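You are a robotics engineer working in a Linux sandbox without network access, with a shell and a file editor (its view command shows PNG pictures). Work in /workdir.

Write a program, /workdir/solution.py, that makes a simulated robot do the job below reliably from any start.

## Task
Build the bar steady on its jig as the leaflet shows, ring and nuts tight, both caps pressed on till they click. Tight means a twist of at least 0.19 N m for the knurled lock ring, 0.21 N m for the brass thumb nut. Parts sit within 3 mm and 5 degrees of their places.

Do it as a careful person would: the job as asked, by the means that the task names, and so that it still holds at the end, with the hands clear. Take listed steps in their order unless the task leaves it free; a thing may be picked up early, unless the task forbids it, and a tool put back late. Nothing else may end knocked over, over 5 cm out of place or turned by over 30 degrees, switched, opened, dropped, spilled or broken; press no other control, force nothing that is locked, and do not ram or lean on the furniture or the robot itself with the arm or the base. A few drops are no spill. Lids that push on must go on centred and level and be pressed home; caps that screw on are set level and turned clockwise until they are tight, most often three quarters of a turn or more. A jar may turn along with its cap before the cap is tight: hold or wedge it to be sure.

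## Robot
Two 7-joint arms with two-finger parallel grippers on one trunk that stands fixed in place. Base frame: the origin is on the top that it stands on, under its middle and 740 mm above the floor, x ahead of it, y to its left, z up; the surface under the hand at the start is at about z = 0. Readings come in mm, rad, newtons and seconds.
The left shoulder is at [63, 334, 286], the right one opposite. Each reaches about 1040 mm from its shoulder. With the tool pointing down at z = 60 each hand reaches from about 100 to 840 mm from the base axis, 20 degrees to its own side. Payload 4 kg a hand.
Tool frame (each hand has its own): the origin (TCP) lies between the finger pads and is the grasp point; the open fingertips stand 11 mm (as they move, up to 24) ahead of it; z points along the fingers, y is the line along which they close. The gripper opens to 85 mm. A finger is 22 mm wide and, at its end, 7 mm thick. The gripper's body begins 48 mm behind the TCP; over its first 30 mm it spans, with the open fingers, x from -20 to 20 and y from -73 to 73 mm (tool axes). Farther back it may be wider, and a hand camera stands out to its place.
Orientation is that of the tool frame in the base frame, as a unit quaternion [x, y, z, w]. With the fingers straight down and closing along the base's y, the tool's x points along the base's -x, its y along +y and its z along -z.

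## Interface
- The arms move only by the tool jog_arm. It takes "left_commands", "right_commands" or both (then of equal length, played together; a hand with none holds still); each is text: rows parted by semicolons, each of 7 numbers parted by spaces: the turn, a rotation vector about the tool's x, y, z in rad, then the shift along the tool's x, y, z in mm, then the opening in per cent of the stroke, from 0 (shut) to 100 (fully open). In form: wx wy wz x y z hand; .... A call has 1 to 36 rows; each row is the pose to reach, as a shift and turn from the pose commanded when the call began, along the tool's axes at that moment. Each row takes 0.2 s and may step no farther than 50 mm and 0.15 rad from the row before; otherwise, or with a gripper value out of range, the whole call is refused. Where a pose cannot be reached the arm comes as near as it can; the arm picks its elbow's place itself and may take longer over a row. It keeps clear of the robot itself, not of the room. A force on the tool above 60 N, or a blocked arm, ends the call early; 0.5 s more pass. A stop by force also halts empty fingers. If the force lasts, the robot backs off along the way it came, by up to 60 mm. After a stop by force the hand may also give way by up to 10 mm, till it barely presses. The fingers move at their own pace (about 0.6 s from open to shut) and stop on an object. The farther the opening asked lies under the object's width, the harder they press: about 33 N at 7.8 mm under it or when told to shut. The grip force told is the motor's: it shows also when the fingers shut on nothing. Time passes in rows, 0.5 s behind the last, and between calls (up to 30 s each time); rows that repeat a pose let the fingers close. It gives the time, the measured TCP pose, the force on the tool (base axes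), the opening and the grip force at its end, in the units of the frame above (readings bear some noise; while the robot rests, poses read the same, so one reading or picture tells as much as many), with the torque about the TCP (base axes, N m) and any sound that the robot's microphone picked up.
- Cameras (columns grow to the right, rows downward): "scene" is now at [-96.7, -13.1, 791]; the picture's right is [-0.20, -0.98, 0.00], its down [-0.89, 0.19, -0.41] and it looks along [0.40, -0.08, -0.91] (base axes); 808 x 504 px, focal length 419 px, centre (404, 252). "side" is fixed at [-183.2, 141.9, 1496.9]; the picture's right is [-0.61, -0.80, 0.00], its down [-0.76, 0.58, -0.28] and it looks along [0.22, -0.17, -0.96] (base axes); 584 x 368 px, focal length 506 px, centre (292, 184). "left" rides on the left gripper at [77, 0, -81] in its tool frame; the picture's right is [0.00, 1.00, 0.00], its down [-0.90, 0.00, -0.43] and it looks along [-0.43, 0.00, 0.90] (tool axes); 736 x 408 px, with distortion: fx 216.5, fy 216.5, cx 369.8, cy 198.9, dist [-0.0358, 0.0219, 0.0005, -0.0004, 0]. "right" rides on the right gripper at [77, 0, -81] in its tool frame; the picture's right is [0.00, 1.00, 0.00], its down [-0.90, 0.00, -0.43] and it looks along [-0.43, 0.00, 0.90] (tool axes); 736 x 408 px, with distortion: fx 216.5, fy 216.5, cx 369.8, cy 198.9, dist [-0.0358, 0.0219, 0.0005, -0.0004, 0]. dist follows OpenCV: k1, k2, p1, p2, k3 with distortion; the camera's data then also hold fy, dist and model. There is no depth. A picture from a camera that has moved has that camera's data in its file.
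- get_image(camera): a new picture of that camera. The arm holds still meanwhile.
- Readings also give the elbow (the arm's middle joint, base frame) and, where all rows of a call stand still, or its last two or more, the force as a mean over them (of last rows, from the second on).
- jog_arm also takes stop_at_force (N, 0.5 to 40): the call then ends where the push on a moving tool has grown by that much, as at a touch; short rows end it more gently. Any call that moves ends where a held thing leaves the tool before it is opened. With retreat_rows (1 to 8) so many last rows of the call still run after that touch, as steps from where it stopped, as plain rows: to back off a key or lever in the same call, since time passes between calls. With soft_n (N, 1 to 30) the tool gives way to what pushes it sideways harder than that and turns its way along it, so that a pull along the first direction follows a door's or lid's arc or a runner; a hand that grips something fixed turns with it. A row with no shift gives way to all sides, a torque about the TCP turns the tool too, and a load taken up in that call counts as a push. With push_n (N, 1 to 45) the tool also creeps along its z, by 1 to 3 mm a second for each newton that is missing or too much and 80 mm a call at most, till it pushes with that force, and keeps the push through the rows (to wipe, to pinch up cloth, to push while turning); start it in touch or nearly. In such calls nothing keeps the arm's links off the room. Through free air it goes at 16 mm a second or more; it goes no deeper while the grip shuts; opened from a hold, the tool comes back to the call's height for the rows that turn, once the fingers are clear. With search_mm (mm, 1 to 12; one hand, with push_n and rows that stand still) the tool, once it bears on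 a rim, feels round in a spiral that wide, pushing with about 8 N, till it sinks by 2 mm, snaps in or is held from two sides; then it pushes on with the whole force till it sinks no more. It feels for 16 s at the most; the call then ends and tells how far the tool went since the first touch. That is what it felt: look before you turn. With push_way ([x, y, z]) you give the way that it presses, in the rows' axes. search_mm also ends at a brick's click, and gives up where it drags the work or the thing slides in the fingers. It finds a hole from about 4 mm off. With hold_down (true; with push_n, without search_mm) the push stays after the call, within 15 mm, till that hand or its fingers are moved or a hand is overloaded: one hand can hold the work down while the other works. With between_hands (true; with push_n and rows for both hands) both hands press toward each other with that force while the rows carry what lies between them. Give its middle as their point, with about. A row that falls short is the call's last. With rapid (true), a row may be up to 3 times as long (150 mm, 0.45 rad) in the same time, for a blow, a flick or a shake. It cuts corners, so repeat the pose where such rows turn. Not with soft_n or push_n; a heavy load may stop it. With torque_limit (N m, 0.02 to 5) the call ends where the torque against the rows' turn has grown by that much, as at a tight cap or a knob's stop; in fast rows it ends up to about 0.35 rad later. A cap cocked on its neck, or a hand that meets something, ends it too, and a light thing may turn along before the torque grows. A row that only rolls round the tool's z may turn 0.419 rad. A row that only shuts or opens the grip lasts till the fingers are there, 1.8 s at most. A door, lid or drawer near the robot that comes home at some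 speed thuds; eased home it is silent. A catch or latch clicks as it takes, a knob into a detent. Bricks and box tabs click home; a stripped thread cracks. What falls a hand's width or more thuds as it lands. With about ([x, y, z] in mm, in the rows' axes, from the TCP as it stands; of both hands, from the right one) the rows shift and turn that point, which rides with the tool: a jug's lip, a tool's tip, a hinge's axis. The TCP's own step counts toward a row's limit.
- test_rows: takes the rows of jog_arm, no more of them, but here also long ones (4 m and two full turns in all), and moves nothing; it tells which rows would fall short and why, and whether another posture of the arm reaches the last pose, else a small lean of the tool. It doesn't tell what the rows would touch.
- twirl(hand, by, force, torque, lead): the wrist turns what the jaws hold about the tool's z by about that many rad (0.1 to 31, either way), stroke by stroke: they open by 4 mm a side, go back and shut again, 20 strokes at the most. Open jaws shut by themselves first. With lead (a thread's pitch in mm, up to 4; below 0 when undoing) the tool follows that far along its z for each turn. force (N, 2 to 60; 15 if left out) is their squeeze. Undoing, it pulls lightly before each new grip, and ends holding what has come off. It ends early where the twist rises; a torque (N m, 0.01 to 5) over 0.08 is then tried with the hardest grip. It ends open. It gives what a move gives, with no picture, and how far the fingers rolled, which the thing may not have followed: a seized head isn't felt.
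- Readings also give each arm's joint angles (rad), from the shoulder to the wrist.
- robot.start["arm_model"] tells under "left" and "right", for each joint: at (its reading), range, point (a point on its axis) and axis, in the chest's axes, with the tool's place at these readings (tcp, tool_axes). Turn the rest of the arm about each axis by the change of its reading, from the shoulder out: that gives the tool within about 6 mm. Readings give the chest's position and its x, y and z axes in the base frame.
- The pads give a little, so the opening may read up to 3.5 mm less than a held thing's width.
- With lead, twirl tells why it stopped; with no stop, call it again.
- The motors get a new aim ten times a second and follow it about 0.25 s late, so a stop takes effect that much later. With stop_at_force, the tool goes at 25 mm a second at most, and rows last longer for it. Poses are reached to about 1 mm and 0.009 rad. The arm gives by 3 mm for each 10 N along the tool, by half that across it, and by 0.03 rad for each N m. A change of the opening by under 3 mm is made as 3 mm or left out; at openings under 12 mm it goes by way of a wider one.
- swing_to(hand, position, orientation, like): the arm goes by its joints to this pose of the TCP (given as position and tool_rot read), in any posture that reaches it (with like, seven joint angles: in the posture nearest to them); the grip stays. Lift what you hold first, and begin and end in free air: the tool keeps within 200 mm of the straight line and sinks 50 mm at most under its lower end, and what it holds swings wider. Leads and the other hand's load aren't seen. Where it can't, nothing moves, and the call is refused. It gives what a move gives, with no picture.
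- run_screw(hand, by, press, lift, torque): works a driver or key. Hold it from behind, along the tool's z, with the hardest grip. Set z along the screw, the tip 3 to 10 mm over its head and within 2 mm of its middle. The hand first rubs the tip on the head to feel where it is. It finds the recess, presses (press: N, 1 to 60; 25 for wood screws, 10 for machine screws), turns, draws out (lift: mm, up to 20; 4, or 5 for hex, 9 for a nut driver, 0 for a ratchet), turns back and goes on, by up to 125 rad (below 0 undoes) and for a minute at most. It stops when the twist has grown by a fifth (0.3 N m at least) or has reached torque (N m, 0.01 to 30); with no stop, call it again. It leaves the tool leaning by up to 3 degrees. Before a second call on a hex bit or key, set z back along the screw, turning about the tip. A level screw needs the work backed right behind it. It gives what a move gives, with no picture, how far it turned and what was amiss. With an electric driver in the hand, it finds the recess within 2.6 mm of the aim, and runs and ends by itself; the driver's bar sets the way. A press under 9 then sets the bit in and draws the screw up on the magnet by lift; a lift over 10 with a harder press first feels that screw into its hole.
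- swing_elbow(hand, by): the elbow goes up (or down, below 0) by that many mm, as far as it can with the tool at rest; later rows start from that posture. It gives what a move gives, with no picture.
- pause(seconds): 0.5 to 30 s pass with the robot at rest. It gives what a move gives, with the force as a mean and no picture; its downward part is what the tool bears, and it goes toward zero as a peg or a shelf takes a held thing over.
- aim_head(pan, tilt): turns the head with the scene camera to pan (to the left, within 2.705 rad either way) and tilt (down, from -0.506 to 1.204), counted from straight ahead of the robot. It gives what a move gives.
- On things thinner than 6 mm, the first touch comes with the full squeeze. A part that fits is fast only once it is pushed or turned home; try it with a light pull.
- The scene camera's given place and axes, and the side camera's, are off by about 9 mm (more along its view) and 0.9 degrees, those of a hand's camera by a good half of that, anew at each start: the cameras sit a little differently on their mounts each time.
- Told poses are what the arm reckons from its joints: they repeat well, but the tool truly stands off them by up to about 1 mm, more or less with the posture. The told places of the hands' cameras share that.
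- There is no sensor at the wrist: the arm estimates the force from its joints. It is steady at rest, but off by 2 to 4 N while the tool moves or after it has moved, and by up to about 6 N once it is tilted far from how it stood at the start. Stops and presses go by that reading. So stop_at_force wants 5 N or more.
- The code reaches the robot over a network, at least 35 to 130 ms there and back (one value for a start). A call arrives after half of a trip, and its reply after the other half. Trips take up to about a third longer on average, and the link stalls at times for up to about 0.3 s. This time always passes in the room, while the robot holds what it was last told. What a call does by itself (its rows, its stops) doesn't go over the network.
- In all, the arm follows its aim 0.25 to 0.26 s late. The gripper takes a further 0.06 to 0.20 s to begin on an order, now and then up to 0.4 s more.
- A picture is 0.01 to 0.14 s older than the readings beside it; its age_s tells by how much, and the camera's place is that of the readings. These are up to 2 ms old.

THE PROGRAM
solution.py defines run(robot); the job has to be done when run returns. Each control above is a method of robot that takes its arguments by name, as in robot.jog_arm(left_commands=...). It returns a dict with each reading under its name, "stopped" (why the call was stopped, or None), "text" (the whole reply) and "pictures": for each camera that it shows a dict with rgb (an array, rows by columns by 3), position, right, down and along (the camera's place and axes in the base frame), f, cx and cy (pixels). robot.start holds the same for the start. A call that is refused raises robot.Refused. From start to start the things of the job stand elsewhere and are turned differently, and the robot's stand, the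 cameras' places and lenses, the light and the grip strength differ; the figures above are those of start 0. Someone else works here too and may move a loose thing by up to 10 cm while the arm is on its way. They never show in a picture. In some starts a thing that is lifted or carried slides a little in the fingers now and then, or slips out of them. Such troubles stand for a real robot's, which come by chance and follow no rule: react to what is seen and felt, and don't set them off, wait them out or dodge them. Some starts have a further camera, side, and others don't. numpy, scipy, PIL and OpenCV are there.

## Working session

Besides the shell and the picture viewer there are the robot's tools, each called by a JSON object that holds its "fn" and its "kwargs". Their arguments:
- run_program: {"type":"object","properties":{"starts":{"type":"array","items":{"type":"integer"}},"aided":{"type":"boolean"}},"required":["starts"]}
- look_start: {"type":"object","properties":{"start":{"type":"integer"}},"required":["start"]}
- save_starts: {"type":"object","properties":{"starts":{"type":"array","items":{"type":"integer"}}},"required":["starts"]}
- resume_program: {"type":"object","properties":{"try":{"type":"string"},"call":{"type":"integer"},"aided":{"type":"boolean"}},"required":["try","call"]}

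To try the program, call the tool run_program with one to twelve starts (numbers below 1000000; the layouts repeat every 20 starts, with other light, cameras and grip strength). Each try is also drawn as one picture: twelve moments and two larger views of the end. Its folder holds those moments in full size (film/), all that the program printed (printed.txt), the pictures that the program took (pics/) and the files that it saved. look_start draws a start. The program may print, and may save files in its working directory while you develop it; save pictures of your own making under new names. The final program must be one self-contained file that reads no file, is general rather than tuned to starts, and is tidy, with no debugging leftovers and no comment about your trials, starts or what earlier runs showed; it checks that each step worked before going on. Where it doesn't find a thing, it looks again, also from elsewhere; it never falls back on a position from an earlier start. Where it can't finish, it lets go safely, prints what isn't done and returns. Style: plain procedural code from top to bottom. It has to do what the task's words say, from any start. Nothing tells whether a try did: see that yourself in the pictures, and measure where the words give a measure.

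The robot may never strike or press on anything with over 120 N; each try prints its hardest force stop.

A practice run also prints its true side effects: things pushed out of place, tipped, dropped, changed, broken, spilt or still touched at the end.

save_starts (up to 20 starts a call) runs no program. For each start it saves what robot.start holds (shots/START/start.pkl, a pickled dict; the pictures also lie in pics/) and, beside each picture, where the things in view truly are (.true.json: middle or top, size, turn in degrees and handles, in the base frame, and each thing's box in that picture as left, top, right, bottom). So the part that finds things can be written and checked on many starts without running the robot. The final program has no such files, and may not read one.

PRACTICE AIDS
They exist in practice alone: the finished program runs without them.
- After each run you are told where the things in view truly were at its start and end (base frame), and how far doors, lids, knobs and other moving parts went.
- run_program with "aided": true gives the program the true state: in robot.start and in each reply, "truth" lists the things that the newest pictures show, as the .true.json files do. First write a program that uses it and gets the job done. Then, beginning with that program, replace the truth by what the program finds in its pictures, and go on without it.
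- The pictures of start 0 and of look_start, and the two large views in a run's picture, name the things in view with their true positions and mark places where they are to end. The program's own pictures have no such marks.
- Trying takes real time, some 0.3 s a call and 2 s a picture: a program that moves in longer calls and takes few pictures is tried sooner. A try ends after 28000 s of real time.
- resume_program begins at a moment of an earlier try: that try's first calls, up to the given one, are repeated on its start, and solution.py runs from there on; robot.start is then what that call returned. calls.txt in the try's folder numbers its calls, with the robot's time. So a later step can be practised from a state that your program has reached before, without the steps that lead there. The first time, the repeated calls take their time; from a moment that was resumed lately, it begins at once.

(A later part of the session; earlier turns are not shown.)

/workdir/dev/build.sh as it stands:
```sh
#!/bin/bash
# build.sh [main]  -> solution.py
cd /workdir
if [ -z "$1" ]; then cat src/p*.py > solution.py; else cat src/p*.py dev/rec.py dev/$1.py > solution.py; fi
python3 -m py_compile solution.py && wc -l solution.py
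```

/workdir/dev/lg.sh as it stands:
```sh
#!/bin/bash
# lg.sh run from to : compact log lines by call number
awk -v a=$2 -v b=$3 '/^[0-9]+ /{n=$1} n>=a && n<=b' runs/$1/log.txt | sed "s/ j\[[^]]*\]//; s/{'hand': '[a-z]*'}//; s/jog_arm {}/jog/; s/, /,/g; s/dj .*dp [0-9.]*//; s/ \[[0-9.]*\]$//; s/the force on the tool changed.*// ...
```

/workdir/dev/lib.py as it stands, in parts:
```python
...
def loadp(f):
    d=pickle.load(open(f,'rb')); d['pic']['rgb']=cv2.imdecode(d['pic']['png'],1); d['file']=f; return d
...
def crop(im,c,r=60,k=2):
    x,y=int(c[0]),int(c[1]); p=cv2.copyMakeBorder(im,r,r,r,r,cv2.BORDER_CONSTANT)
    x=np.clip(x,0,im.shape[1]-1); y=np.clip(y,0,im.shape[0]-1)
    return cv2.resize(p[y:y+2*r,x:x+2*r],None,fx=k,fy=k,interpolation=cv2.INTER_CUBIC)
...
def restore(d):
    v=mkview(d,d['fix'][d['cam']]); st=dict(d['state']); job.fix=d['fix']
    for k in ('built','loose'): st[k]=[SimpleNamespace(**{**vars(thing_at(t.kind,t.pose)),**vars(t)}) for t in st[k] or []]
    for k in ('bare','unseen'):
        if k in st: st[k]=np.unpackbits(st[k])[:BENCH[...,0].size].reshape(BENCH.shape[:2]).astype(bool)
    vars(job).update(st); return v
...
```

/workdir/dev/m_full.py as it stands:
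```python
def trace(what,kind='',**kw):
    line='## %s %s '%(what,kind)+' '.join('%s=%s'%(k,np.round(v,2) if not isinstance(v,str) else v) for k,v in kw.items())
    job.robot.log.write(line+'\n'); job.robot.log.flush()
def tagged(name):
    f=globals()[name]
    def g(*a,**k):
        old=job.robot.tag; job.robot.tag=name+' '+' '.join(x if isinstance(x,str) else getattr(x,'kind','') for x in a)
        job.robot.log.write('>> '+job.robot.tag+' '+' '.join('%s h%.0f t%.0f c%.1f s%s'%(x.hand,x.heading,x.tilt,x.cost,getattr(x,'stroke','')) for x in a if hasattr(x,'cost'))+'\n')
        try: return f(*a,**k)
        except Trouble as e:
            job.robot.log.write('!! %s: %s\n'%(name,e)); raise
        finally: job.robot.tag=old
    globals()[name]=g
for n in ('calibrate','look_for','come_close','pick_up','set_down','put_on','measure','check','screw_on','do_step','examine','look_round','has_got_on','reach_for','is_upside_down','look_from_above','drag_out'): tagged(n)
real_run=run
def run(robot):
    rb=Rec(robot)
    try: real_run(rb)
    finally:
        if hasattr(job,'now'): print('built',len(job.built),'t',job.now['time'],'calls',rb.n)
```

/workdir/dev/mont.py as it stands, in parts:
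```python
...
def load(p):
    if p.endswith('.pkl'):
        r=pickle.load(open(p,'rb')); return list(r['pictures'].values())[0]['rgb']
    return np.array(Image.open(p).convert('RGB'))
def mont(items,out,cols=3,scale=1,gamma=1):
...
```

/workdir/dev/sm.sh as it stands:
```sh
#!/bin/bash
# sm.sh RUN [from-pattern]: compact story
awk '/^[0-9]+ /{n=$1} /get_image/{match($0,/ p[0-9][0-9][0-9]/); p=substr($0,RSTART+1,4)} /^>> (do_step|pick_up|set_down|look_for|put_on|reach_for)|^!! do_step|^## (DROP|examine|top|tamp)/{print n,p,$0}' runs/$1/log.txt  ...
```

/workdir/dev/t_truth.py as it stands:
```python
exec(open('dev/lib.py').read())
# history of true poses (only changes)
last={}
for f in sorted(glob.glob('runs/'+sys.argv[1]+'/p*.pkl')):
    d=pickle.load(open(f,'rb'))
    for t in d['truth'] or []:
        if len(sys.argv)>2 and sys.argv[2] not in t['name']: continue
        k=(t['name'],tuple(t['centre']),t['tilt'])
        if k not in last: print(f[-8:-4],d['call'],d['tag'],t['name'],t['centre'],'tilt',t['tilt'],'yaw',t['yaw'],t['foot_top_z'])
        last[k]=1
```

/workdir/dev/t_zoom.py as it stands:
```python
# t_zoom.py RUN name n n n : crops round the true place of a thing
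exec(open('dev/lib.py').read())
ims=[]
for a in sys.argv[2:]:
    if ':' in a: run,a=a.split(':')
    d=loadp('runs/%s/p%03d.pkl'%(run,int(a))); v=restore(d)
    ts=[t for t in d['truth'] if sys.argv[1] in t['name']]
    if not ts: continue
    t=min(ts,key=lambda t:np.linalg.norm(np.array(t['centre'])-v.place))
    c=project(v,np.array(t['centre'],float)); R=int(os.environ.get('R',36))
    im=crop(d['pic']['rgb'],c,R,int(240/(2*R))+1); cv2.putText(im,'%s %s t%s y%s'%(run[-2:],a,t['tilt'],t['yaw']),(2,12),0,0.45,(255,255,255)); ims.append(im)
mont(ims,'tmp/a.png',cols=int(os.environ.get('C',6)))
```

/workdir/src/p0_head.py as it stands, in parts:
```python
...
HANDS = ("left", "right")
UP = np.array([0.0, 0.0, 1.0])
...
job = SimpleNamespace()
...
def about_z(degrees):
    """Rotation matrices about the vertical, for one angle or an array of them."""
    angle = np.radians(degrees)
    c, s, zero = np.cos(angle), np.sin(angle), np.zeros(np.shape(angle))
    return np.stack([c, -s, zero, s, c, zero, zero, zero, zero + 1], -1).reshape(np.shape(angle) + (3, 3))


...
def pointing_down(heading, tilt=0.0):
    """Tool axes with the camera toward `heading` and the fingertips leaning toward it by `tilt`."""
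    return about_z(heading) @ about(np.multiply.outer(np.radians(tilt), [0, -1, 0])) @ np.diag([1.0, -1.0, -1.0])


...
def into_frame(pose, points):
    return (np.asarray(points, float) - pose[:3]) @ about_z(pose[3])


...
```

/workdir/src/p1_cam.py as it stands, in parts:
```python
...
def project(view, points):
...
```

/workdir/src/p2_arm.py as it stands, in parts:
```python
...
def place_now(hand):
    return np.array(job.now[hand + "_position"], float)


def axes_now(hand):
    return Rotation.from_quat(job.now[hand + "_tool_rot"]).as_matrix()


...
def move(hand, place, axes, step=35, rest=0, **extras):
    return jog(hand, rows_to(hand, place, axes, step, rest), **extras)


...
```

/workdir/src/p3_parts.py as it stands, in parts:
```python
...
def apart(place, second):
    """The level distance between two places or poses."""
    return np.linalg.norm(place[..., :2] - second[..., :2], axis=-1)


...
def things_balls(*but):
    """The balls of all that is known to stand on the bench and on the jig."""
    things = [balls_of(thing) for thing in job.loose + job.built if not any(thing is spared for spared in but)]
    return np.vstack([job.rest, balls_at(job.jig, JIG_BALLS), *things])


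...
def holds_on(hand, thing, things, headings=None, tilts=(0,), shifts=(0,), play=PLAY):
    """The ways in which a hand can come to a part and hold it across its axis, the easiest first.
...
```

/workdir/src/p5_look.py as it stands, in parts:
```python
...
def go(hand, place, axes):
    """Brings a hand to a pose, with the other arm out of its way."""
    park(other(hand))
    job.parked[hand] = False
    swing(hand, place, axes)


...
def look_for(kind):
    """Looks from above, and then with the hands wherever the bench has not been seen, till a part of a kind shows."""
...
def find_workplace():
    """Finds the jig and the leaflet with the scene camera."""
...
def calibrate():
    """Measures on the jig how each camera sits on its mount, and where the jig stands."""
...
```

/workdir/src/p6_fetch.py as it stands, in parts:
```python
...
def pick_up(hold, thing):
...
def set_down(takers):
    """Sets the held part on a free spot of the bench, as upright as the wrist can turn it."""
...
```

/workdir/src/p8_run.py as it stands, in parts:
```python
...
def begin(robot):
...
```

```bash
cd /workdir && cat dev/lib.py dev/t_exam.py dev/exam.sh; python3 - <<'E'
exec(open('dev/lib.py').read())
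ims=[]
for run,ns,c in (('026_start45',(30,31,32,34,35,36),(354,-228,33)),):
  for n in ns:
    d=loadp('runs/%s/p%03d.pkl'%(run,n)); v=restore(d)
    t=[t for t in d['truth'] if 'short link' in t['name']]; t=min(t,key=lambda t:np.linalg.norm(np.array(t['centre'])-c)); print(n,t)
    ims.append(crop(d['pic']['rgb'],project(v,np.array(c,float)),110,2))
mont(ims,'tmp/a.png',cols=3)
E
dev/sm.sh 026_start49 | head -48
```

```text
import pickle,json,time,sys,glob,os
exec(''.join(open(f).read() for f in sorted(glob.glob('/workdir/src/p*.py'))))
exec(open('/workdir/dev/rec.py').read())
sys.path.insert(0,'/workdir/dev'); from mont import mont
def loadp(f):
    d=pickle.load(open(f,'rb')); d['pic']['rgb']=cv2.imdecode(d['pic']['png'],1); d['file']=f; return d
def allp(pat,tag=''):
    out=[]
    for f in sorted(glob.glob(pat)):
        d=pickle.load(open(f,'rb'))
        if d['tag'].startswith(tag): out.append(loadp(f))
    return out
def crop(im,c,r=60,k=2):
    x,y=int(c[0]),int(c[1]); p=cv2.copyMakeBorder(im,r,r,r,r,cv2.BORDER_CONSTANT)
    x=np.clip(x,0,im.shape[1]-1); y=np.clip(y,0,im.shape[0]-1)
    return cv2.resize(p[y:y+2*r,x:x+2*r],None,fx=k,fy=k,interpolation=cv2.INTER_CUBIC)
def setup(d):
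    s=int(d['file'].split('start')[1].split('/')[0])
    st=pickle.load(open(f'/workdir/shots/{s%20}/start.pkl','rb'))
    if not hasattr(job,'arms'): begin(SimpleNamespace(start=st))
    job.now=d['now']; job.jig=d['jig']; job.leaflet=d['leaflet']
def mkview(d,fix=None):
    setup(d); v=view_of(d['pic'],fix); add_plain_layers(v)
    return without(v,own_hand(d['cam'])) if d['cam'] in HANDS else v
def calib(run,show=False):
    out={}
    for h in HANDS:
        D=[d for d in allp(run+'/p*.pkl','jig') if d['cam']==h]
        V=[mkview(d) for d in D]; R=[find_jig(v,d['jig']) for v,d in zip(V,D)]
        ok=[k for k,r in enumerate(R) if r[1]>0.5]
        if not ok: continue
        fix,jig,share=fit_camera([V[k] for k in ok],[R[k][0] for k in ok]); out[h]=(fix,jig)
        if show: print(run,h,np.array([r[1] for r in R]),'fix',np.degrees(fix[:3]),fix[3:6],'%.4f'%fix[6],'jig',jig,'%.2f'%share)
    return out
def restore(d):
    v=mkview(d,d['fix'][d['cam']]); st=dict(d['state']); job.fix=d['fix']
    for k in ('built','loose'): st[k]=[SimpleNamespace(**{**vars(thing_at(t.kind,t.pose)),**vars(t)}) for t in st[k] or []]
    for k in ('bare','unseen'):
        if k in st: st[k]=np.unpackbits(st[k])[:BENCH[...,0].size].reshape(BENCH.shape[:2]).astype(bool)
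    vars(job).update(st); return v
def rs(x): return str(np.round(x,1)).replace('  ',' ')
# t_exam.py PART NPARTS [kind] : refits all examine calls of some runs
exec(open('dev/lib.py').read())
import re
part,nparts=int(sys.argv[1]),int(sys.argv[2]); only=sys.argv[3] if len(sys.argv)>3 else ''
cases=[]
for log in sorted(sum((glob.glob('runs/%s_start*/log.txt'%r) for r in os.environ.get('RUNS','022 024').split()),[])):
    pics=[]
    for line in open(log):
        if line.startswith('>> examine'): pics=[]
        m=re.search(r'get_image .* p(\d+) examine',line)
        if m: pics.append(int(m.group(1)))
        m=re.match(r'## examine (.*) near=\[([^\]]*)\]',line)
        if m and pics and only in m.group(1): cases.append((os.path.dirname(log),pics,m.group(1),np.array(m.group(2).split(),float)))
seen=set()
for run,pics,kind,near in cases[part::nparts]:
    D=[loadp('%s/p%03d.pkl'%(run,n)) for n in pics]
    T=[t for d in D for t in d['truth'] or [] if NAMES.get(t['name'])==kind]
    views=[]
    for d in D:
        if hasattr(job,'arms'): del job.arms
        v=restore(d); views.append(unexplained(in_colour(v),kind))
    T=[t for t in T if not any(b.kind==kind and apart(b.pose,np.array(t['centre']))<8 for b in job.built+job.loose)]
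    t=min(T,key=lambda t:apart(np.array(t['centre']),near)) if T else None
    if t and apart(np.array(t['centre']),near)>70: t=None
    if kind=='lock ring' and t and level_at(np.array(t['centre'])): near=np.array(t['centre'])+[5,-6,0]
    key=(run,kind,tuple(np.round(near/6)),t['tilt'] if t else 0)
    if key in seen: continue
    seen.add(key)
    t0=time.time(); th,merit=fit_anyhow(views,kind,near); dt=time.time()-t0
    mid=points_of(th,KINDS[kind].high/2*UP)
    if t:
        tilt=t['tilt']; lean=abs(th.lean)
        if KINDS[kind].either_way: tilt=min(tilt,180-tilt); lean=min(lean,180-lean)
        err=np.linalg.norm(mid-t['centre']); bad=(abs(lean-tilt)>20 and not kind=='housing') or err>(15 if kind=='housing' else 6)
        print('%-10s %s %3d merit %.2f err %4.1f lean %3.0f true %3.0f z%3.0f %s %.0fs'%(kind,run[5:8]+run[-2:],pics[0],merit,err,lean,tilt,t['centre'][2],'BAD' if bad else 'ok',dt),flush=True)
    else: print('%-10s %s %3d merit %.2f NONE'%(kind,run[5:8]+run[-2:],pics[0],merit),flush=True)
#!/bin/bash
export OMP_NUM_THREADS=1 OPENBLAS_NUM_THREADS=1
python3 dev/t_exam.py 0 2 "$1" > tmp/e0.txt & python3 dev/t_exam.py 1 2 "$1" > tmp/e1.txt; wait
sort tmp/e0.txt tmp/e1.txt > tmp/exam.txt
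grep BAD tmp/exam.txt
awk '{k=substr($0,1,10); match($0,/merit -?[0-9.]+/); m=substr($0,RSTART+6,RLENGTH-6)+0; if($0~/NONE/){n[k]++; if(!(k in mx)||m>mx[k])mx[k]=m} else if($0~/ ok /){o[k]++; if(!(k in mn)||m<mn[k])mn[k]=m} else b[k]++; a[k]=1} END{for(k in a) print k,"ok",o[k]+0,"min",mn[k],"bad",b[k]+0,"none",n[k]+0,"max",mx[k]}' tmp/exam.txt | sort
30 {'name': 'short link', 'centre': [352.0, -219.0, 35.0], 'size': [107.0, 25.0, 8.0], 'yaw': 93.0, 'tilt': 123, 'foot_top_z': [20.0, 50.0]}
31 {'name': 'short link', 'centre': [352.0, -219.0, 35.0], 'size': [107.0, 25.0, 8.0], 'yaw': 93.0, 'tilt': 123, 'foot_top_z': [20.0, 50.0]}
32 {'name': 'short link', 'centre': [352.0, -219.0, 35.0], 'size': [107.0, 25.0, 8.0], 'yaw': 93.0, 'tilt': 123, 'foot_top_z': [20.0, 50.0]}
34 {'name': 'short link', 'centre': [353.0, -222.0, 34.0], 'size': [107.0, 25.0, 8.0], 'yaw': 94.0, 'tilt': 91, 'foot_top_z': [10.0, 58.0]}
35 {'name': 'short link', 'centre': [353.0, -222.0, 34.0], 'size': [107.0, 25.0, 8.0], 'yaw': 94.0, 'tilt': 91, 'foot_top_z': [10.0, 58.0]}
36 {'name': 'short link', 'centre': [353.0, -222.0, 34.0], 'size': [107.0, 25.0, 8.0], 'yaw': 94.0, 'tilt': 91, 'foot_top_z': [10.0, 58.0]}
29 p015 >> do_step sleeve 
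29 p015 >> look_for sleeve 
35 p018 >> pick_up sleeve left h343 t0 c0.3 s
47 p020 >> put_on sleeve left h15 t0 c0.0 s
56 p022 >> do_step housing 
56 p022 >> pick_up housing left h413 t0 c0.0 s
66 p024 >> put_on housing left h315 t0 c1.7 s
76 p026 >> do_step link 
76 p026 >> pick_up link right h352 t0 c1.6 s
92 p028 ## DROP link at=[69.1 28.78 71.53] far=11.81
92 p028 !! do_step: dropped
92 p028 >> do_step link 
102 p032 ## examine link near=[355.64 -175.27 20. ] pose=[365.02 -216.47 29.44 87.41] lean=0.0 merit=0.49
102 p032 >> pick_up link left h267 t0 c4.3 s
115 p032 !! do_step: the fingers did not close on the middle of the link
115 p032 >> do_step link 
123 p036 ## examine link near=[351.72 -247.1 20. ] pose=[363.94 -222.59 35.55 -83.19] lean=15.24 merit=0.43
123 p036 >> pick_up link right h97 t0 c3.5 s
136 p036 !! do_step: the fingers did not close on the middle of the link
136 p036 >> do_step link 
146 p040 ## examine link near=[354.57 -247.73 20. ] pose=[363.95 -224.06 33.87 96.91] lean=0.0 merit=0.5
146 p040 >> pick_up link right h277 t0 c3.4 s
155 p040 !! do_step: the fingers did not close on the middle of the link
155 p040 >> do_step link 
165 p044 ## examine link near=[355.03 -247.29 20. ] pose=[364.44 -225.98 32.21 -83.92] lean=0.0 merit=0.47
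165 p044 >> pick_up link left h96 t0 c4.5 s
178 p044 !! do_step: the fingers did not close on the middle of the link
178 p044 >> do_step link 
186 p048 ## examine link near=[360.94 -243.87 20. ] pose=[361.34 -222.58 38.24 -74.34] lean=20.81 merit=0.48
186 p048 >> pick_up link right h-74 t-42 c8.4 s
199 p048 !! do_step: the fingers did not close on the middle of the link
199 p048 >> do_step link 
209 p052 ## examine link near=[356.32 -246.84 20. ] pose=[360.84 -221.53 34.35 -70.97] lean=8.01 merit=0.52
209 p052 >> pick_up link left h-71 t0 c11.0 s
222 p052 !! do_step: the fingers did not close on the middle of the link
222 p052 >> do_step link 
230 p056 ## examine link near=[358.21 -244.24 20. ] pose=[361.52 -223.84 33.46 -61.67] lean=16.5 merit=0.44
230 p056 >> pick_up link right h-62 t0 c4.0 s
243 p056 !! do_step: the fingers did not close on the middle of the link
243 p056 >> do_step link 
254 p060 ## examine link near=[362.2 -242.93 20. ] pose=[366.7 -221.3 30.24 113.14] lean=10.67 merit=0.46
254 p060 >> pick_up link right h113 t45 c9.4 s
264 p060 !! do_step: the fingers did not close on the middle of the link
264 p060 >> do_step link 
264 p060 >> pick_up link right h352 t0 c2.3 s
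274 p062 >> set_down 
283 p062 >> pick_up link left h240 t0 c0.3 s
302 p064 ## DROP link at=[-15.36 97.68 61.22] far=78.45
```

View /workdir/tmp/a.png

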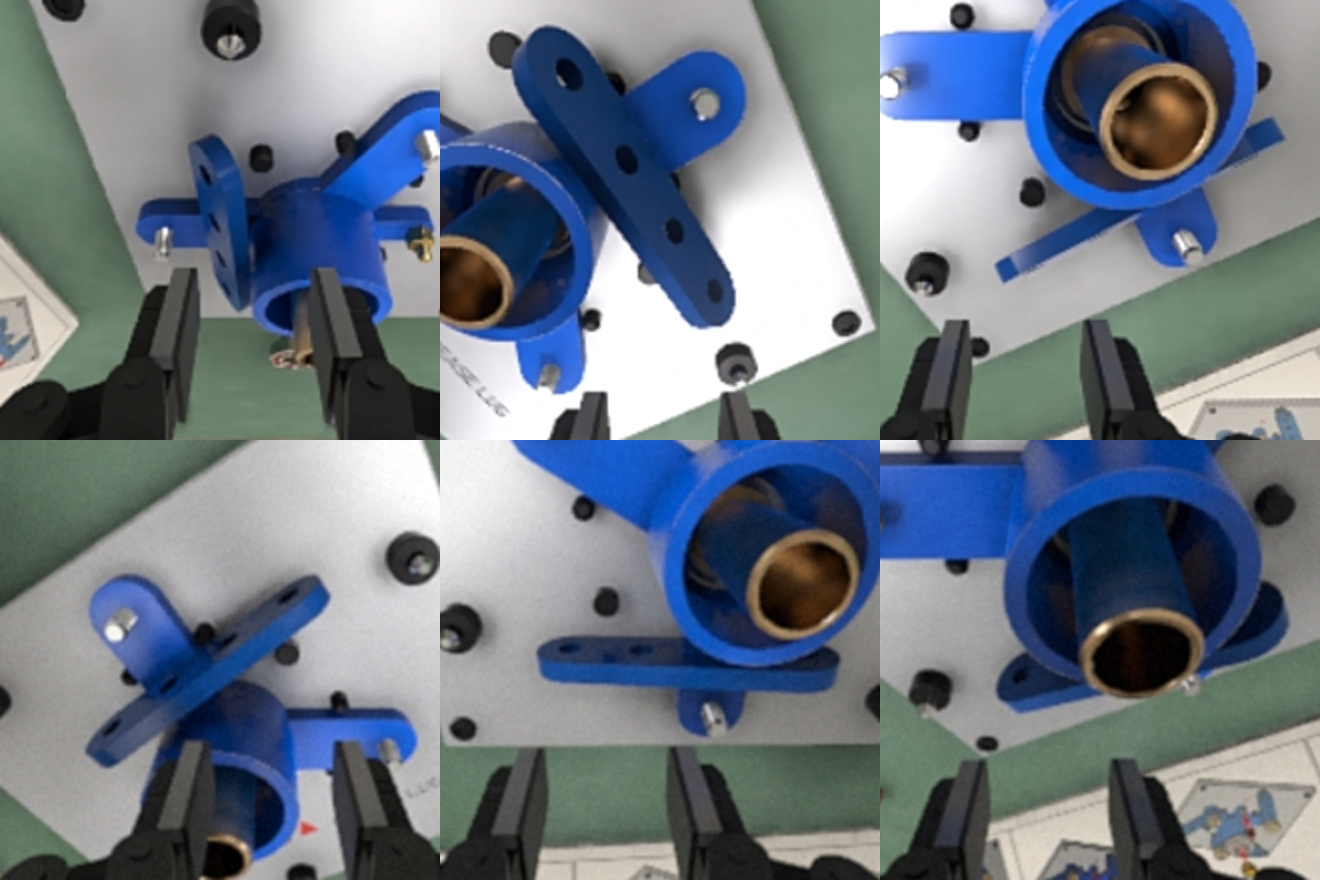

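```bash
cd /workdir && dev/sm.sh 026_start47 'DROP nut' | sed -n 8,45p; echo; dev/sm.sh 026_start49 'DROP yellow' | head -60; python3 dev/t_truth.py 026_start49 yellow | tail -20
```

```text
266 p056 ## examine nut near=[339.14 115.21 10.76] pose=[339.32 114.95 0. -110.15] lean=0.0 merit=0.79
266 p056 >> pick_up nut right h55 t0 c0.0 s
278 p057 ## top nut width=27.2
283 p058 >> put_on nut right h60 t0 c1.9 s165
292 p059 >> do_step nut 
304 p062 ## examine nut near=[235.24 -331.56 10.5 ] pose=[235.31 -332.98 0. 139.61] lean=0.0 merit=0.78
304 p062 >> pick_up nut left h200 t0 c0.1 s
312 p063 ## top nut width=28.1
320 p064 ## DROP nut at=[-35.12 59.46 70.84] far=1.28
320 p064 !! do_step: dropped
320 p064 >> do_step nut 
328 p068 ## examine nut near=[250.78 -84.64 20. ] pose=[261.82 -73.03 26.57 -88.51] lean=92.7 merit=0.73
336 p068 !! do_step: the nut had to be drawn out of a nook
336 p068 >> do_step nut 
345 p072 ## examine nut near=[237.66 -101.33 20. ] pose=[239.58 -102.58 28. 83.72] lean=180.0 merit=0.65
345 p072 >> pick_up nut right h129 t-30 c7.8 s
358 p072 !! do_step: the fingers did not close on the middle of the nut
358 p072 >> do_step nut 
367 p076 ## examine nut near=[236.98 -100.65 20. ] pose=[238.91 -102.29 28. 107.24] lean=180.0 merit=0.71
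367 p076 >> pick_up nut right h122 t-42 c17.5 s
375 p076 !! do_step: the fingers did not close on the middle of the nut
375 p076 >> do_step nut 
384 p080 ## examine nut near=[236.77 -100.64 20. ] pose=[238.77 -102.09 28. 31.66] lean=180.0 merit=0.72
384 p080 >> pick_up nut right h122 t-42 c25.5 s
392 p080 !! do_step: the fingers did not close on the middle of the nut
392 p080 >> do_step nut 
401 p084 ## examine nut near=[236.73 -101. 20. ] pose=[238.78 -102.03 28. 66.03] lean=180.0 merit=0.71
401 p084 >> pick_up nut right h306 t30 c9.1 s
409 p084 !! do_step: the fingers did not close on the middle of the nut
409 p084 >> do_step nut 
418 p088 ## examine nut near=[236.29 -101.34 20. ] pose=[238.73 -102.24 28. 3.43] lean=180.0 merit=0.72
418 p088 >> pick_up nut right h123 t-42 c33.5 s
426 p088 !! do_step: the fingers did not close on the middle of the nut
426 p088 >> do_step nut 
435 p092 ## examine nut near=[236.95 -100.89 20. ] pose=[238.72 -102.22 28. -159.22] lean=180.0 merit=0.71
435 p092 >> pick_up nut right h-54 t30 c17.2 s
443 p092 !! do_step: the fingers did not close on the middle of the nut
443 p092 >> do_step red cap 

635 p119 ## DROP yellow cap at=[67.02 -105.14 118.62] far=124.63
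635 p119 !! do_step: dropped
635 p119 >> do_step yellow cap 
652 p125 ## examine yellow cap near=[314.87 -152.14 20. ] pose=[276.97 -135.79 53. -88.36] lean=33.51 merit=0.51
652 p125 >> pick_up yellow cap left h-88 t0 c1.1 s
660 p125 >> set_down 
672 p128 ## examine yellow cap near=[100.87 -151.21 13.97] pose=[98.89 -156.6 3.29 177.71] lean=19.9 merit=0.67
672 p128 >> pick_up yellow cap left h178 t0 c0.0 s
680 p128 >> set_down 
692 p131 ## examine yellow cap near=[28.87 -150.9 13.97] pose=[31.63 -148.28 3.52 -146.93] lean=21.34 merit=0.71
692 p131 >> pick_up yellow cap left h-147 t0 c0.2 s
700 p131 >> set_down 
712 p134 ## examine yellow cap near=[100.87 -151.21 13.97] pose=[100.16 -152.52 0. -66.16] lean=0.0 merit=0.74
712 p134 >> pick_up yellow cap left h189 t0 c0.0 s
720 p138 ## examine yellow cap near=[100.16 -152.52 14. ] pose=[102.05 -153.63 20. 49.12] lean=180.0 merit=0.35
720 p138 !! do_step: the yellow cap is not where it was seen
720 p138 >> do_step yellow cap 
720 p138 >> look_for yellow cap 
734 p142 ## examine yellow cap near=[-59.25 -178.52 8. ] pose=[-66.35 -176.95 21.91 179.3 ] lean=122.53 merit=0.28
741 p145 ## examine yellow cap near=[-59. -121.43 8. ] pose=[-66.8 -136.03 21.9 177.16] lean=122.44 merit=0.22
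761 p152 ## examine yellow cap near=[539.03 410.09 8. ] pose=[530.17 432.57 20.65 -89.76] lean=115.95 merit=0.27
781 p159 ## examine yellow cap near=[284.86 15.84 8. ] pose=[310.9 34.98 118.8 116. ] lean=117.7 merit=0.33
789 p163 ## examine yellow cap near=[275.8 -321.64 15. ] pose=[352.6 -373.25 107.07 161.5 ] lean=78.76 merit=0.38
789 p163 >> pick_up yellow cap left h161 t-15 c2.6 s
799 p163 !! do_step: the fingers did not close on the middle of the yellow cap
799 p163 >> do_step yellow cap 
820 p169 ## examine yellow cap near=[-59.26 -180.52 8. ] pose=[-66.54 -177.2 21.97 178.97] lean=122.87 merit=0.29
832 p173 ## examine yellow cap near=[192.25 -295.61 8. ] pose=[150.45 -325.95 102.17 0.34] lean=52.84 merit=0.34
844 p176 ## examine yellow cap near=[192.56 -222.81 8. ] pose=[222.09 -192.54 93.83 -175.39] lean=17.07 merit=0.33
851 p179 ## examine yellow cap near=[192.94 -135.61 8. ] pose=[216.08 -87.39 104.95 16.81] lean=25.04 merit=0.34
855 p180 >> look_for yellow cap 
866 p184 ## examine yellow cap near=[-58.89 -96.52 8. ] pose=[-18.48 -42.55 13.11 69.17] lean=60.25 merit=-0.35
879 p189 ## examine yellow cap near=[30.23 -391.71 8. ] pose=[75.74 -326.99 90.77 109.14] lean=30.93 merit=0.17
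892 p194 ## examine yellow cap near=[542.19 409.96 8. ] pose=[529.63 414.19 8.71 90.07] lean=64.15 merit=0.27
900 p197 ## examine yellow cap near=[215.71 -317.04 18.67] pose=[243.92 -278.14 109.88 123.17] lean=13.91 merit=0.28
919 p204 ## examine yellow cap near=[286.23 16.69 8. ] pose=[313.05 37.32 118.91 115.45] lean=117.72 merit=0.33
927 p208 ## examine yellow cap near=[338.53 -322.24 14. ] pose=[378.36 -368.84 110.89 20.75] lean=54.53 merit=0.43
927 p208 >> pick_up yellow cap right h21 t0 c0.1 s
941 p208 !! do_step: the fingers did not close on the middle of the yellow cap
941 p208 >> do_step yellow cap 
953 p213 >> look_for yellow cap 
967 p218 ## examine yellow cap near=[192.57 -221.9 8. ] pose=[220.49 -193.37 94.69 -22.56] lean=0.0 merit=0.33
974 p221 ## examine yellow cap near=[192.93 -137.32 8. ] pose=[221.4 -77.81 107.06 -130.05] lean=44.17 merit=0.34
981 p224 ## examine yellow cap near=[191.73 -298.11 8. ] pose=[172.59 -277.87 122.38 -154.27] lean=133.83 merit=0.33
995 p228 ## examine yellow cap near=[-63.56 -250.5 8. ] pose=[-28.3 -245.59 115.06 152.92] lean=180.0 merit=0.35
1004 p231 ## examine yellow cap near=[-61.02 71.78 8. ] pose=[-21.67 29.69 9.8 -84.39] lean=70.47 merit=-0.38
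1017 p236 ## examine yellow cap near=[539.6 410.15 8. ] pose=[529.4 414.75 8.7 90. ] lean=64.04 merit=0.28
1024 p239 ## examine yellow cap near=[213.29 -319.13 16.57] pose=[184.18 -309.23 134.8 81.49] lean=122.73 merit=0.34
1043 p246 ## examine yellow cap near=[285.39 16.76 8. ] pose=[310.76 35.87 120.88 115.34] lean=116.94 merit=0.33
1051 p250 ## examine yellow cap near=[240.7 -322.68 11.43] pose=[223.98 -358.72 122.23 -4.61] lean=42.76 merit=0.34
1061 p253 ## examine yellow cap near=[726.38 -495.93 8. ] pose=[724.19 -500.15 16.35 25.12] lean=86.02 merit=0.81
1061 p253 !! do_step: neither hand can take the yellow cap where it lies
1061 p253 >> do_step yellow cap 
1061 p253 >> look_for yellow cap 
1078 p257 ## examine yellow cap near=[-59.08 -138.52 8. ] pose=[-96.43 -165.25 67.92 -179.34] lean=123.54 merit=0.2
1094 p261 ## examine yellow cap near=[192.58 -218.01 8. ] pose=[221.55 -199.59 97.69 97.17] lean=56.79 merit=0.33
1101 p264 ## examine yellow cap near=[192.25 -295.61 8. ] pose=[173.74 -280.55 113.3 -136.57] lean=68.75 merit=0.33
1118 p270 ## examine yellow cap near=[539.69 410.01 8. ] pose=[528.47 414.82 8.71 89.8 ] lean=64.18 merit=0.28
1126 p273 ## examine yellow cap near=[208.81 -319.68 16. ] pose=[191.27 -315.13 115.68 167.69] lean=58.04 merit=0.33
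1145 p280 ## examine yellow cap near=[286.11 17.66 8. ] pose=[313.95 36.4 119.07 115.79] lean=117.4 merit=0.33
p000 0 start yellow dust cap [188.0, -469.0, 10.0] tilt 0 yaw -127.0 [0.0, 20.0]
p081 399 examine nut  yellow dust cap [124.0, -538.0, 10.0] tilt 0 yaw -124.0 [0.0, 20.0]
p118 623 come_close  yellow cap yellow dust cap [507.0, -513.0, 10.0] tilt 0 yaw -60.0 [0.0, 20.0]
p119 630 pick_up  yellow cap yellow dust cap [507.0, -512.0, 10.0] tilt 0 yaw -60.0 [0.0, 20.0]
p120 637 look_round yellow cap  yellow dust cap [734.0, -496.0, 13.0] tilt 90 yaw -65.0 [-6.0, 32.0]
```

```bash
cd /workdir && dev/lg.sh 026_start47 345 358 230; dev/lg.sh 026_start47 367 375 230;  dev/lg.sh 026_start47 401 409 230; R=80 C=3 python3 dev/t_zoom.py nut 026_start47:70 71 72
```

```text
345 get_image {'camera': 'left'} p072 examine nut 
## examine nut near=[ 237.66 -101.33   20.  ] pose=[ 239.58 -102.58   28.     83.72] lean=180.0 merit=0.65
>> pick_up  nut right h129 t-30 c7.8 s
>> come_close  nut right h129 t-30 c7.8 s
346 swing_to  l t683.7 [535.2,133.1,293.2] F[0.7,-1.4,-1.4] M[0.12,0.06,-0.03] w85.1 g0 
347 swing_to  l t687.3 [393.2,624.5,383.2] F[1.7,-1.1,0.0] M[0.33,0.1,-0.1] w85.1 g0 
348 swing_to  l t691.0 [-34.0,677.8,399.8] F[1.7,-1.0,-0.6] M[0.23,0.3,0.13] w85.1 g0 
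349 swing_to  r t692.6 [57.4,-676.0,418.4] F[-2.1,0.0,-0.6] M[0.18,-0.22,-0.08] w38.3 g0 
350 swing_to  r t698.4 [396.0,-261.5,196.7] F[-0.4,-0.7,-0.2] M[0.3,0.05,-0.08] w38.3 g0 
351 swing_to  r t701.6 [205.4,-60.4,117.9] F[1.6,-2.0,1.3] M[0.37,0.38,0.17] w38.3 g0 
352 jog r t702.9 [205.4,-60.6,117.9] F[1.7,-1.9,1.2] M[0.34,0.4,0.17] w49.7 g0
353 test_rows {} every row is in reach
354 jog r t703.8 [211.3,-66.9,103.9] F[-0.1,-1.1,1.1] M[0.27,0.21,-0.02] w49.7 g0
355 jog_arm {'stop_at_force': 7} r t707.2 [228.8,-88.6,53.5] F[-0.3,-2.1,2.7] M[0.4,0.34,-0.04] w49.7 g0 {'stopped': "stopped in row 14 (right hand): 
356 jog_arm {'stop_at_force': 7} r t708.4 [228.8,-88.3,53.5] F[-0.9,-0.6,1.6] M[0.3,0.1,0.06] w49.7 g0 {'stopped': "stopped in row 3 (right hand): 
357 jog r t709.1 [228.9,-88.6,53.5] F[-0.5,-0.9,1.0] M[0.25,0.12,0.02] w49.7 g0
358 jog r t710.4 [205.5,-60.6,117.6] F[0.2,-2.7,-1.0] M[0.33,0.1,0.08] w49.7 g0
!! pick_up: the fingers did not close on the middle of the nut
!! do_step: the fingers did not close on the middle of the nut
>> do_step nut 
>> has_got_on nut 
>> look_round nut  
367 get_image {'camera': 'right'} p076 examine nut 
## examine nut near=[ 236.98 -100.65   20.  ] pose=[ 238.91 -102.29   28.    107.24] lean=180.0 merit=0.71
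>> pick_up  nut right h122 t-42 c17.5 s
>> come_close  nut right h122 t-42 c17.5 s
368 swing_to  r t735.0 [199.9,-40.7,105.5] F[-0.5,-1.2,-0.4] M[0.38,0.05,0.1] w49.7 g0 
369 jog r t735.8 [200.0,-40.7,105.4] F[-0.5,-1.3,-0.4] M[0.38,0.05,0.1] w49.7 g0
370 test_rows {} every row is in reach
371 jog r t736.7 [205.5,-49.2,93.9] F[-0.4,-0.4,1.0] M[0.13,0.2,0.16] w49.7 g0
372 jog_arm {'stop_at_force': 7} r t740.0 [227.0,-82.0,52.6] F[-1.4,-1.5,2.2] M[0.53,0.14,0.37] w49.7 g0 {'stopped': "stopped in row 14 (right hand): 
373 jog_arm {'stop_at_force': 7} r t741.1 [226.9,-81.9,52.5] F[-1.0,0.1,3.0] M[0.47,0.14,0.29] w49.7 g0 {'stopped': "stopped in row 2 (right hand): 
374 jog r t741.9 [226.9,-81.9,52.5] F[-0.9,0.1,2.8] M[0.49,0.12,0.29] w49.7 g0
375 jog r t743.2 [199.5,-40.4,105.0] F[0.3,-1.0,0.2] M[0.33,0.18,0.05] w49.7 g0
!! pick_up: the fingers did not close on the middle of the nut
!! do_step: the fingers did not close on the middle of the nut
>> do_step nut 
>> has_got_on nut 
>> look_round nut  
401 get_image {'camera': 'right'} p084 examine nut 
## examine nut near=[ 236.73 -101.     20.  ] pose=[ 238.78 -102.03   28.     66.03] lean=180.0 merit=0.71
>> pick_up  nut right h306 t30 c9.1 s
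>> come_close  nut right h306 t30 c9.1 s
402 swing_to  r t808.2 [207.4,-58.6,118.0] F[-0.8,-0.3,1.6] M[0.26,0.18,0.09] w49.7 g0 
403 jog r t809.0 [207.4,-58.7,118.0] F[-0.8,-0.2,1.7] M[0.25,0.18,0.09] w49.7 g0
404 test_rows {} every row is in reach
405 jog r t809.9 [211.4,-64.5,104.3] F[-0.1,-1.6,1.7] M[0.36,0.23,0.31] w49.7 g0
406 jog_arm {'stop_at_force': 7} r t813.4 [229.4,-87.7,53.5] F[0.0,-0.7,1.2] M[0.27,0.13,0.12] w49.7 g0 {'stopped': "stopped in row 14 (right hand): 
407 jog_arm {'stop_at_force': 7} r t814.5 [229.3,-87.9,53.5] F[0.4,-0.3,0.3] M[0.31,0.09,0.08] w49.7 g0 {'stopped': "stopped in row 2 (right hand): 
408 jog r t815.3 [228.4,-87.7,53.3] F[0.7,-0.9,-0.2] M[0.32,0.13,0.11] w49.7 g0
409 jog r t816.5 [208.0,-58.4,118.6] F[0.8,-1.8,-0.3] M[0.27,0.36,0.07] w49.7 g0
!! pick_up: the fingers did not close on the middle of the nut
!! do_step: the fingers did not close on the middle of the nut
>> do_step nut 
>> has_got_on nut 
>> look_round nut  
```

View /workdir/tmp/a.png

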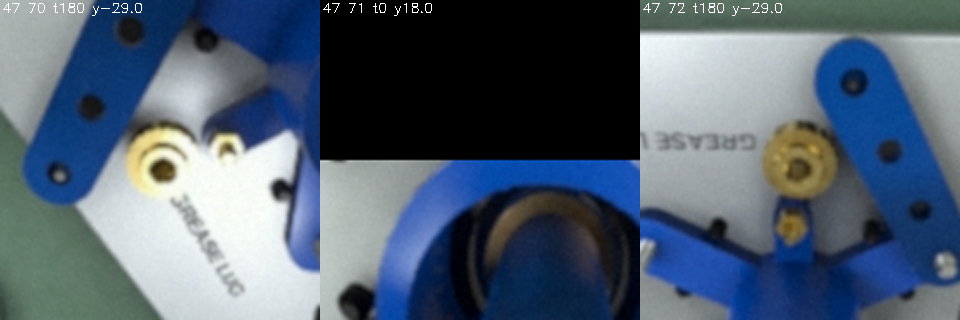

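```bash
cd /workdir && cat dev/t_plan.py; ls runs/017_start15 | head -50; python3 - <<'E'
exec(open('dev/lib.py').read())
for f in sorted(glob.glob('runs/017_start15/p*.pkl'))[::3]:
    d=pickle.load(open(f,'rb')); print(f,d['cam'],d['tag'],d['jig'])
st=pickle.load(open('shots/15/start.pkl','rb'))
for h in HANDS: print(h,np.round(st['arm_model'][h]['point'],1).tolist(),np.round(st['arm_model'][h]['range'],2).tolist())
print(st['chest position'],st['chest axes'])
E
cat shots/15/pics/*scene.true.json | python3 -c "
import json,sys
for t in json.load(sys.stdin): print(t)" | cut -c1-250
```

```text
exec(open('dev/lib.py').read())
def trace(*a,**k): pass
class Fake:
    class Refused(Exception): pass
    def __init__(s,st): s.start=st; s.n=0; s.paths=[]
    def put(s,hand,p,R,j,w=None):
        r=dict(job.now); r[hand+'_position']=list(p); r[hand+'_tool_rot']=Rotation.from_matrix(R).as_quat(); r[hand+'_joint angles']=list(j); r['stopped']=None
        if w is not None: r[hand+'_width']=w
        return r
    def swing_to(s,hand,position,orientation,like):
        s.n+=1
        if job.held:
            J=np.linspace(joints_now(hand),like,int(np.abs(joints_now(hand)-like).max()/0.04)+2); _,_,P,A=forward(hand,J)
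            s.paths+=list((P+A@job.held.origin)[:,2])
        return s.put(hand,position,Rotation.from_quat(orientation).as_matrix(),like)
    def test_rows(s,**k): return {'text':''}
    def jog_arm(s,**k):
        hand='left' if 'left_commands' in k else 'right'; row=np.array(k[hand+'_commands'].split(';')[-1].split(),float)
        p=place_now(hand)+axes_now(hand)@row[3:6]; R=axes_now(hand)@about(row[:3]); j=inverse(hand,p[None],R[None])[0][0]
        return s.put(hand,p,R,j,row[6]*STROKE/100 or KINDS[job.cur].width)
def seen_again(hand,thing): return thing
def shift_in_fingers(*a): return 0,1
def picture(c): return None
def measure(h): return job.jig
def screw_on(step,hold): job.notes.append('s%d'%hold.stroke)
def tamp(*a): pass
def check(step,hand): job.built.append(thing_at(step.kind,place_of(step,job.jig)))
def put_on(step,hold):
    hand=hold.hand; seat=place_of(step,job.jig,step.seat)
    go(hand, with_room(hand, tool_for(hold, seat, step.entry + 25)[0], hold.place + BACK * UP, hold.axes), hold.axes)
    job.low = hand, hold.place + BACK * UP; move(hand,*tool_for(hold,seat,seat[2])); job.notes.append('%s%.0f'%(hand[0].upper(),hold.cost))
_pu=pick_up
def pick_up(hold,thing): job.notes.append('%s%d'%(hold.hand[0],hold.tilt)); _pu(hold,thing)
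def look_for(kind): raise Trouble('gone '+kind,99)
J=pickle.load(open('tmp/jigs.pkl','rb'))
def scene(s):
    st=pickle.load(open(f'shots/{s}/start.pkl','rb')); rb=Fake(st); begin(rb); job.jig,job.leaflet=J[s]; job.notes=[]
    T={}
    for f in glob.glob(f'shots/{s}/pics/*.true.json'):
        for t in json.load(open(f))['things']:
            if t['name'] in NAMES: T[(t['name'],tuple(t['centre']))]=t
    job.loose=[true_thing(t) for t in T.values()]
    for t in job.loose: t.pose[2]=round(t.pose[2])
    for h in HANDS: park(h)
    S=bench_spots(); B=np.vstack([things_balls(),MAST[:13],*[arm_now(h)[:3] for h in HANDS]])
    job.bare=((apart(S[:,None],B[None])-B[:,3]).min(1)>6)&(level_at(S)==0)&(room_gap(with_radius(S+30*UP,0))>10)&(apart(S,np.zeros(2))<750)
    job.bare=job.bare.reshape(BENCH.shape[:2]); return rb
if __name__=='__main__':
  for s in map(int,sys.argv[1:]):
    rb=scene(s); t0=time.time(); out=[]; Z=[]
    for step in STEPS:
        job.cur=step.kind; job.notes=[]; rb.paths=[]
        try: do_step(step)
        except Trouble as e:
            job.notes.append('!!'+str(e)); job.held=job.low=None; check(step,None)
        out.append(step.kind[:3]+':'+'.'.join(job.notes)+('^%d'%max(rb.paths) if rb.paths and max(rb.paths)>135 else '')); Z+=rb.paths
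    print(s,' '.join(out),'| z',np.percentile(Z,[25,50,75,95]).round(),rb.n,'%.0fs'%(time.time()-t0),flush=True)
calls.txt
film
film.png
log.txt
p000.pkl
p001.pkl
p002.pkl
p003.pkl
p004.pkl
p005.pkl
p006.pkl
p007.pkl
p008.pkl
p009.pkl
p010.pkl
p011.pkl
p012.pkl
p013.pkl
p014.pkl
p015.pkl
p016.pkl
p017.pkl
p018.pkl
p019.pkl
p020.pkl
p021.pkl
p022.pkl
pics
printed.txt
solution.py
runs/017_start15/p000.pkl scene start None
runs/017_start15/p003.pkl side start None
runs/017_start15/p006.pkl left jig [154.03 242.05   0.     0.47]
runs/017_start15/p009.pkl right near nut [154.03 242.05   0.     0.47]
runs/017_start15/p012.pkl right near link [154.03 242.05   0.     0.47]
runs/017_start15/p015.pkl right near bearing [154.03 242.05   0.     0.47]
runs/017_start15/p018.pkl left near spacer [154.03 242.05   0.     0.47]
runs/017_start15/p021.pkl left near housing [154.03 242.05   0.     0.47]
left [[60.0, 330.0, -128.3], [59.9, 335.4, 0.0], [110.0, 342.4, 204.3], [163.4, 337.7, 407.9], [340.9, 441.5, 373.3], [429.6, 497.0, 356.2], [429.5, 496.9, 188.7]] [[-3.05, 3.05], [-2.2, 2.2], [-3.05, 3.05], [0.03, 2.53], [-3.05, 3.05], [-2.04, 2.04], [-3.05, 3.05]]
right [[60.0, -330.0, -128.3], [64.1, -333.5, 0.0], [127.3, -268.5, 190.0], [180.8, -195.3, 379.9], [307.3, -38.5, 326.0], [373.9, 39.2, 298.7], [373.7, 39.3, 131.2]] [[-3.05, 3.05], [-2.2, 2.2], [-3.05, 3.05], [0.03, 2.53], [-3.05, 3.05], [-2.04, 2.04], [-3.05, 3.05]]
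[-0.0, -0.0, 285.7] [[1.0, 0.0, 0.0], [0.0, 1.0, 0.0], [0.0, 0.0, 1.0]]
time_s
things
```

View /workdir/runs/025_start15/pics/000_side.png

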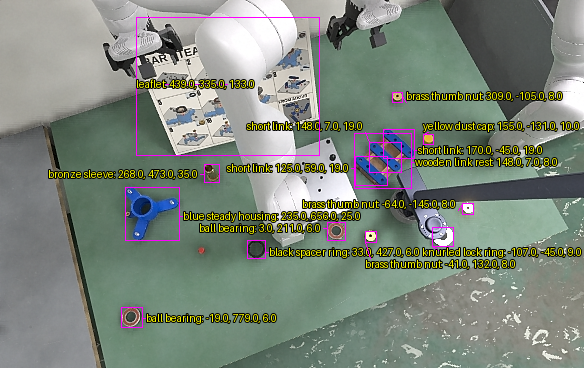

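```bash
cd /workdir && (cat dev/m_full.py; cat <<'E'
def real_run(robot):
    begin(robot); find_workplace(); calibrate(); look_for('link')
    base=job.arms['left'].points[0]*[1,1,0]
    print('jig',job.jig,'base in jig',into_frame(job.jig,base))
    links=[t for t in job.loose if t.kind=='link']
    opts=[(h,t) for t in links for h in holds_on('right',t,things_balls(t),None,(30,),(0,))]
    hold,thing=min(opts,key=lambda o:o[0].cost)
    pick_up(hold,thing)
    for bearing,z in ((-60,22),(-60,40),(-100,22)):
        out=about_z(bearing)[:,0]
        axes=pointing_down(bearing+180,30)
        def tool(r,z): return base+out*(r+53.3)+z*UP-axes@job.held.origin
        try:
            go('right',tool(75,z+50),axes)
        except Trouble as e: print(e); continue
        move('right',tool(75,z),axes)
        for k in range(3):
            r=move('right',tool(25,z),axes,step=2,stop_at_force=8)
            p=place_now('right')+axes_now('right')@job.held.origin
            print(bearing,z,'end radius %.1f'%(apart(p,base)-53.3),'z %.1f'%p[2],r['stopped'],r['right_ft_force'],[ (k,v) for k,v in r.items() if 'reach' in k or 'short' in k])
            if not r['stopped']: break
        t=robot.get_image(camera='right'); robot.get_image(camera='scene')
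        for q in t['truth']:
            if q['name']=='short link': print('   true',q['centre'],q['yaw'],q['tilt'],'%.1f'%(apart(np.array(q['centre']),base)-53.5))
        move('right',tool(75,z),axes); move('right',tool(75,z+50),axes)
    set_down(['right'])
E
) > dev/m_probe.py; dev/build.sh m_probe
```

```text
2028 solution.py
```

{"fn": "run_program", "kwargs": {"starts": [15], "aided": true}}

```text
start 15: the program crashed; ended at 138 s after 67 calls; force stops 0; side effects: none; picture: runs/027_start15/film.png
truly, at the start (base frame, mm): bronze sleeve middle [268.0, 473.0, 35.0], turned -159.0 degrees; blue steady housing middle [235.0, 656.0, 25.0], turned 175.0 degrees; ball bearing middle [-19.0, 779.0, 6.0], turned 132.0 degrees; ball bearing middle [3.0, 211.0, 6.0], turned -4.0 degrees; black spacer ring middle [33.0, 427.0, 6.0], turned -32.0 degrees; short link middle [125.0, 59.0, 19.0], turned 24.0 degrees; short link middle [148.0, 7.0, 19.0], turned 24.0 degrees; short link middle [170.0, -45.0, 19.0], turned 24.0 degrees; knurled lock ring middle [-107.0, -45.0, 9.0], turned -157.0 degrees; brass thumb nut middle [309.0, -105.0, 8.0], turned -128.0 degrees; brass thumb nut middle [-41.0, 132.0, 8.0], turned -165.0 degrees; brass thumb nut middle [-64.0, -145.0, 8.0], turned -149.0 degrees; yellow dust cap middle [155.0, -131.0, 10.0], turned -116.0 degrees; red grease cap middle [79.0, 564.0, 8.0], turned 23.0 degrees; leaflet middle [439.0, 335.0, 133.0], turned -95.0 degrees; wooden link rest middle [148.0, 7.0, 8.0], turned 24.0 degrees
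truly, at the end (base frame, mm): bronze sleeve middle [268.0, 473.0, 35.0], turned -159.0 degrees; blue steady housing middle [235.0, 656.0, 25.0], turned 175.0 degrees; ball bearing middle [-19.0, 779.0, 6.0], turned 132.0 degrees; ball bearing middle [3.0, 211.0, 6.0], turned -4.0 degrees; black spacer ring middle [33.0, 427.0, 6.0], turned -32.0 degrees; short link middle [85.0, 158.0, 16.0], turned -35.0 degrees; short link middle [148.0, 7.0, 19.0], turned 24.0 degrees; short link middle [170.0, -45.0, 19.0], turned 24.0 degrees; knurled lock ring middle [-107.0, -45.0, 9.0], turned -157.0 degrees; brass thumb nut middle [309.0, -105.0, 8.0], turned -128.0 degrees; brass thumb nut middle [-41.0, 132.0, 8.0], turned -165.0 degrees; brass thumb nut middle [-64.0, -145.0, 8.0], turned -149.0 degrees; yellow dust cap middle [155.0, -131.0, 10.0], turned -116.0 degrees; wooden link rest middle [148.0, 7.0, 8.0], turned 24.0 degrees; leaflet middle [439.0, 335.0, 133.0], turned -95.0 degrees
truly, parts that move: top tool cabinet drawer slides from 0 (shut) to 375 (open) mm: 0 at the start, 0 to 0 on the way, 0 at the end
jig [161.44 244.6    0.35   0.07] base in jig [-101.34   85.52   -0.35]
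-60 22 end radius 24.6 z 21.6 None [-0.8, -1.5, -1.5] []
   true [100.0, 263.0, 26.0] -60.0 1 24.5
   true [148.0, 7.0, 19.0] 24.0 0 281.3
   true [170.0, -45.0, 19.0] 24.0 0 337.3
-60 40 end radius 50.0 z 40.0 stopped in row 16 (right hand): the force on the tool changed by as much as was asked; the commanded pose now lies on the row's line, as far along as the tool got [1.7, -3.3, -0.8] []
-60 40 end radius 49.8 z 39.9 stopped in row 5 (right hand): the force on the tool changed by as much as was asked; the commanded pose now lies on the row's line, as far along as the tool got [0.9, -3.3, -1.8] []
-60 40 end radius 49.9 z 39.9 stopped in row 4 (right hand): the force on the tool changed by as much as was asked; the commanded pose now lies on the row's line, as far along as the tool got [0.8, -2.7, -3.8] []
   true [113.0, 241.0, 44.0] -60.0 0 50.1
   true [148.0, 7.0, 19.0] 24.0 0 281.3
   true [170.0, -45.0, 19.0] 24.0 0 337.3
the right arm was stopped on its way: stopped (right hand): the held thing left the tool; the commanded pose is now the measured one
built 0 t 138.3 calls 67
Traceback (most recent call last):
  File "solution.py", line 2000, in run
    try: real_run(rb)
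         ~~~~~~~~^^^^
  File "solution.py", line 2028, in real_run
    set_down(['right'])
    ~~~~~~~~^^^^^^^^^^^
  File "solution.py", line 1991, in g
    try: return f(*a,**k)
                ~^^^^^^^^
  File "solution.py", line 1593, in set_down
    be_sure_of_hold()
    ~~~~~~~~~~~~~~~^^
  File "solution.py", line 1367, in be_sure_of_hold
    raise Trouble(f"the {job.held.kind} slipped out of the fingers")
<run_path>.Trouble: the link slipped out of the fingers
```

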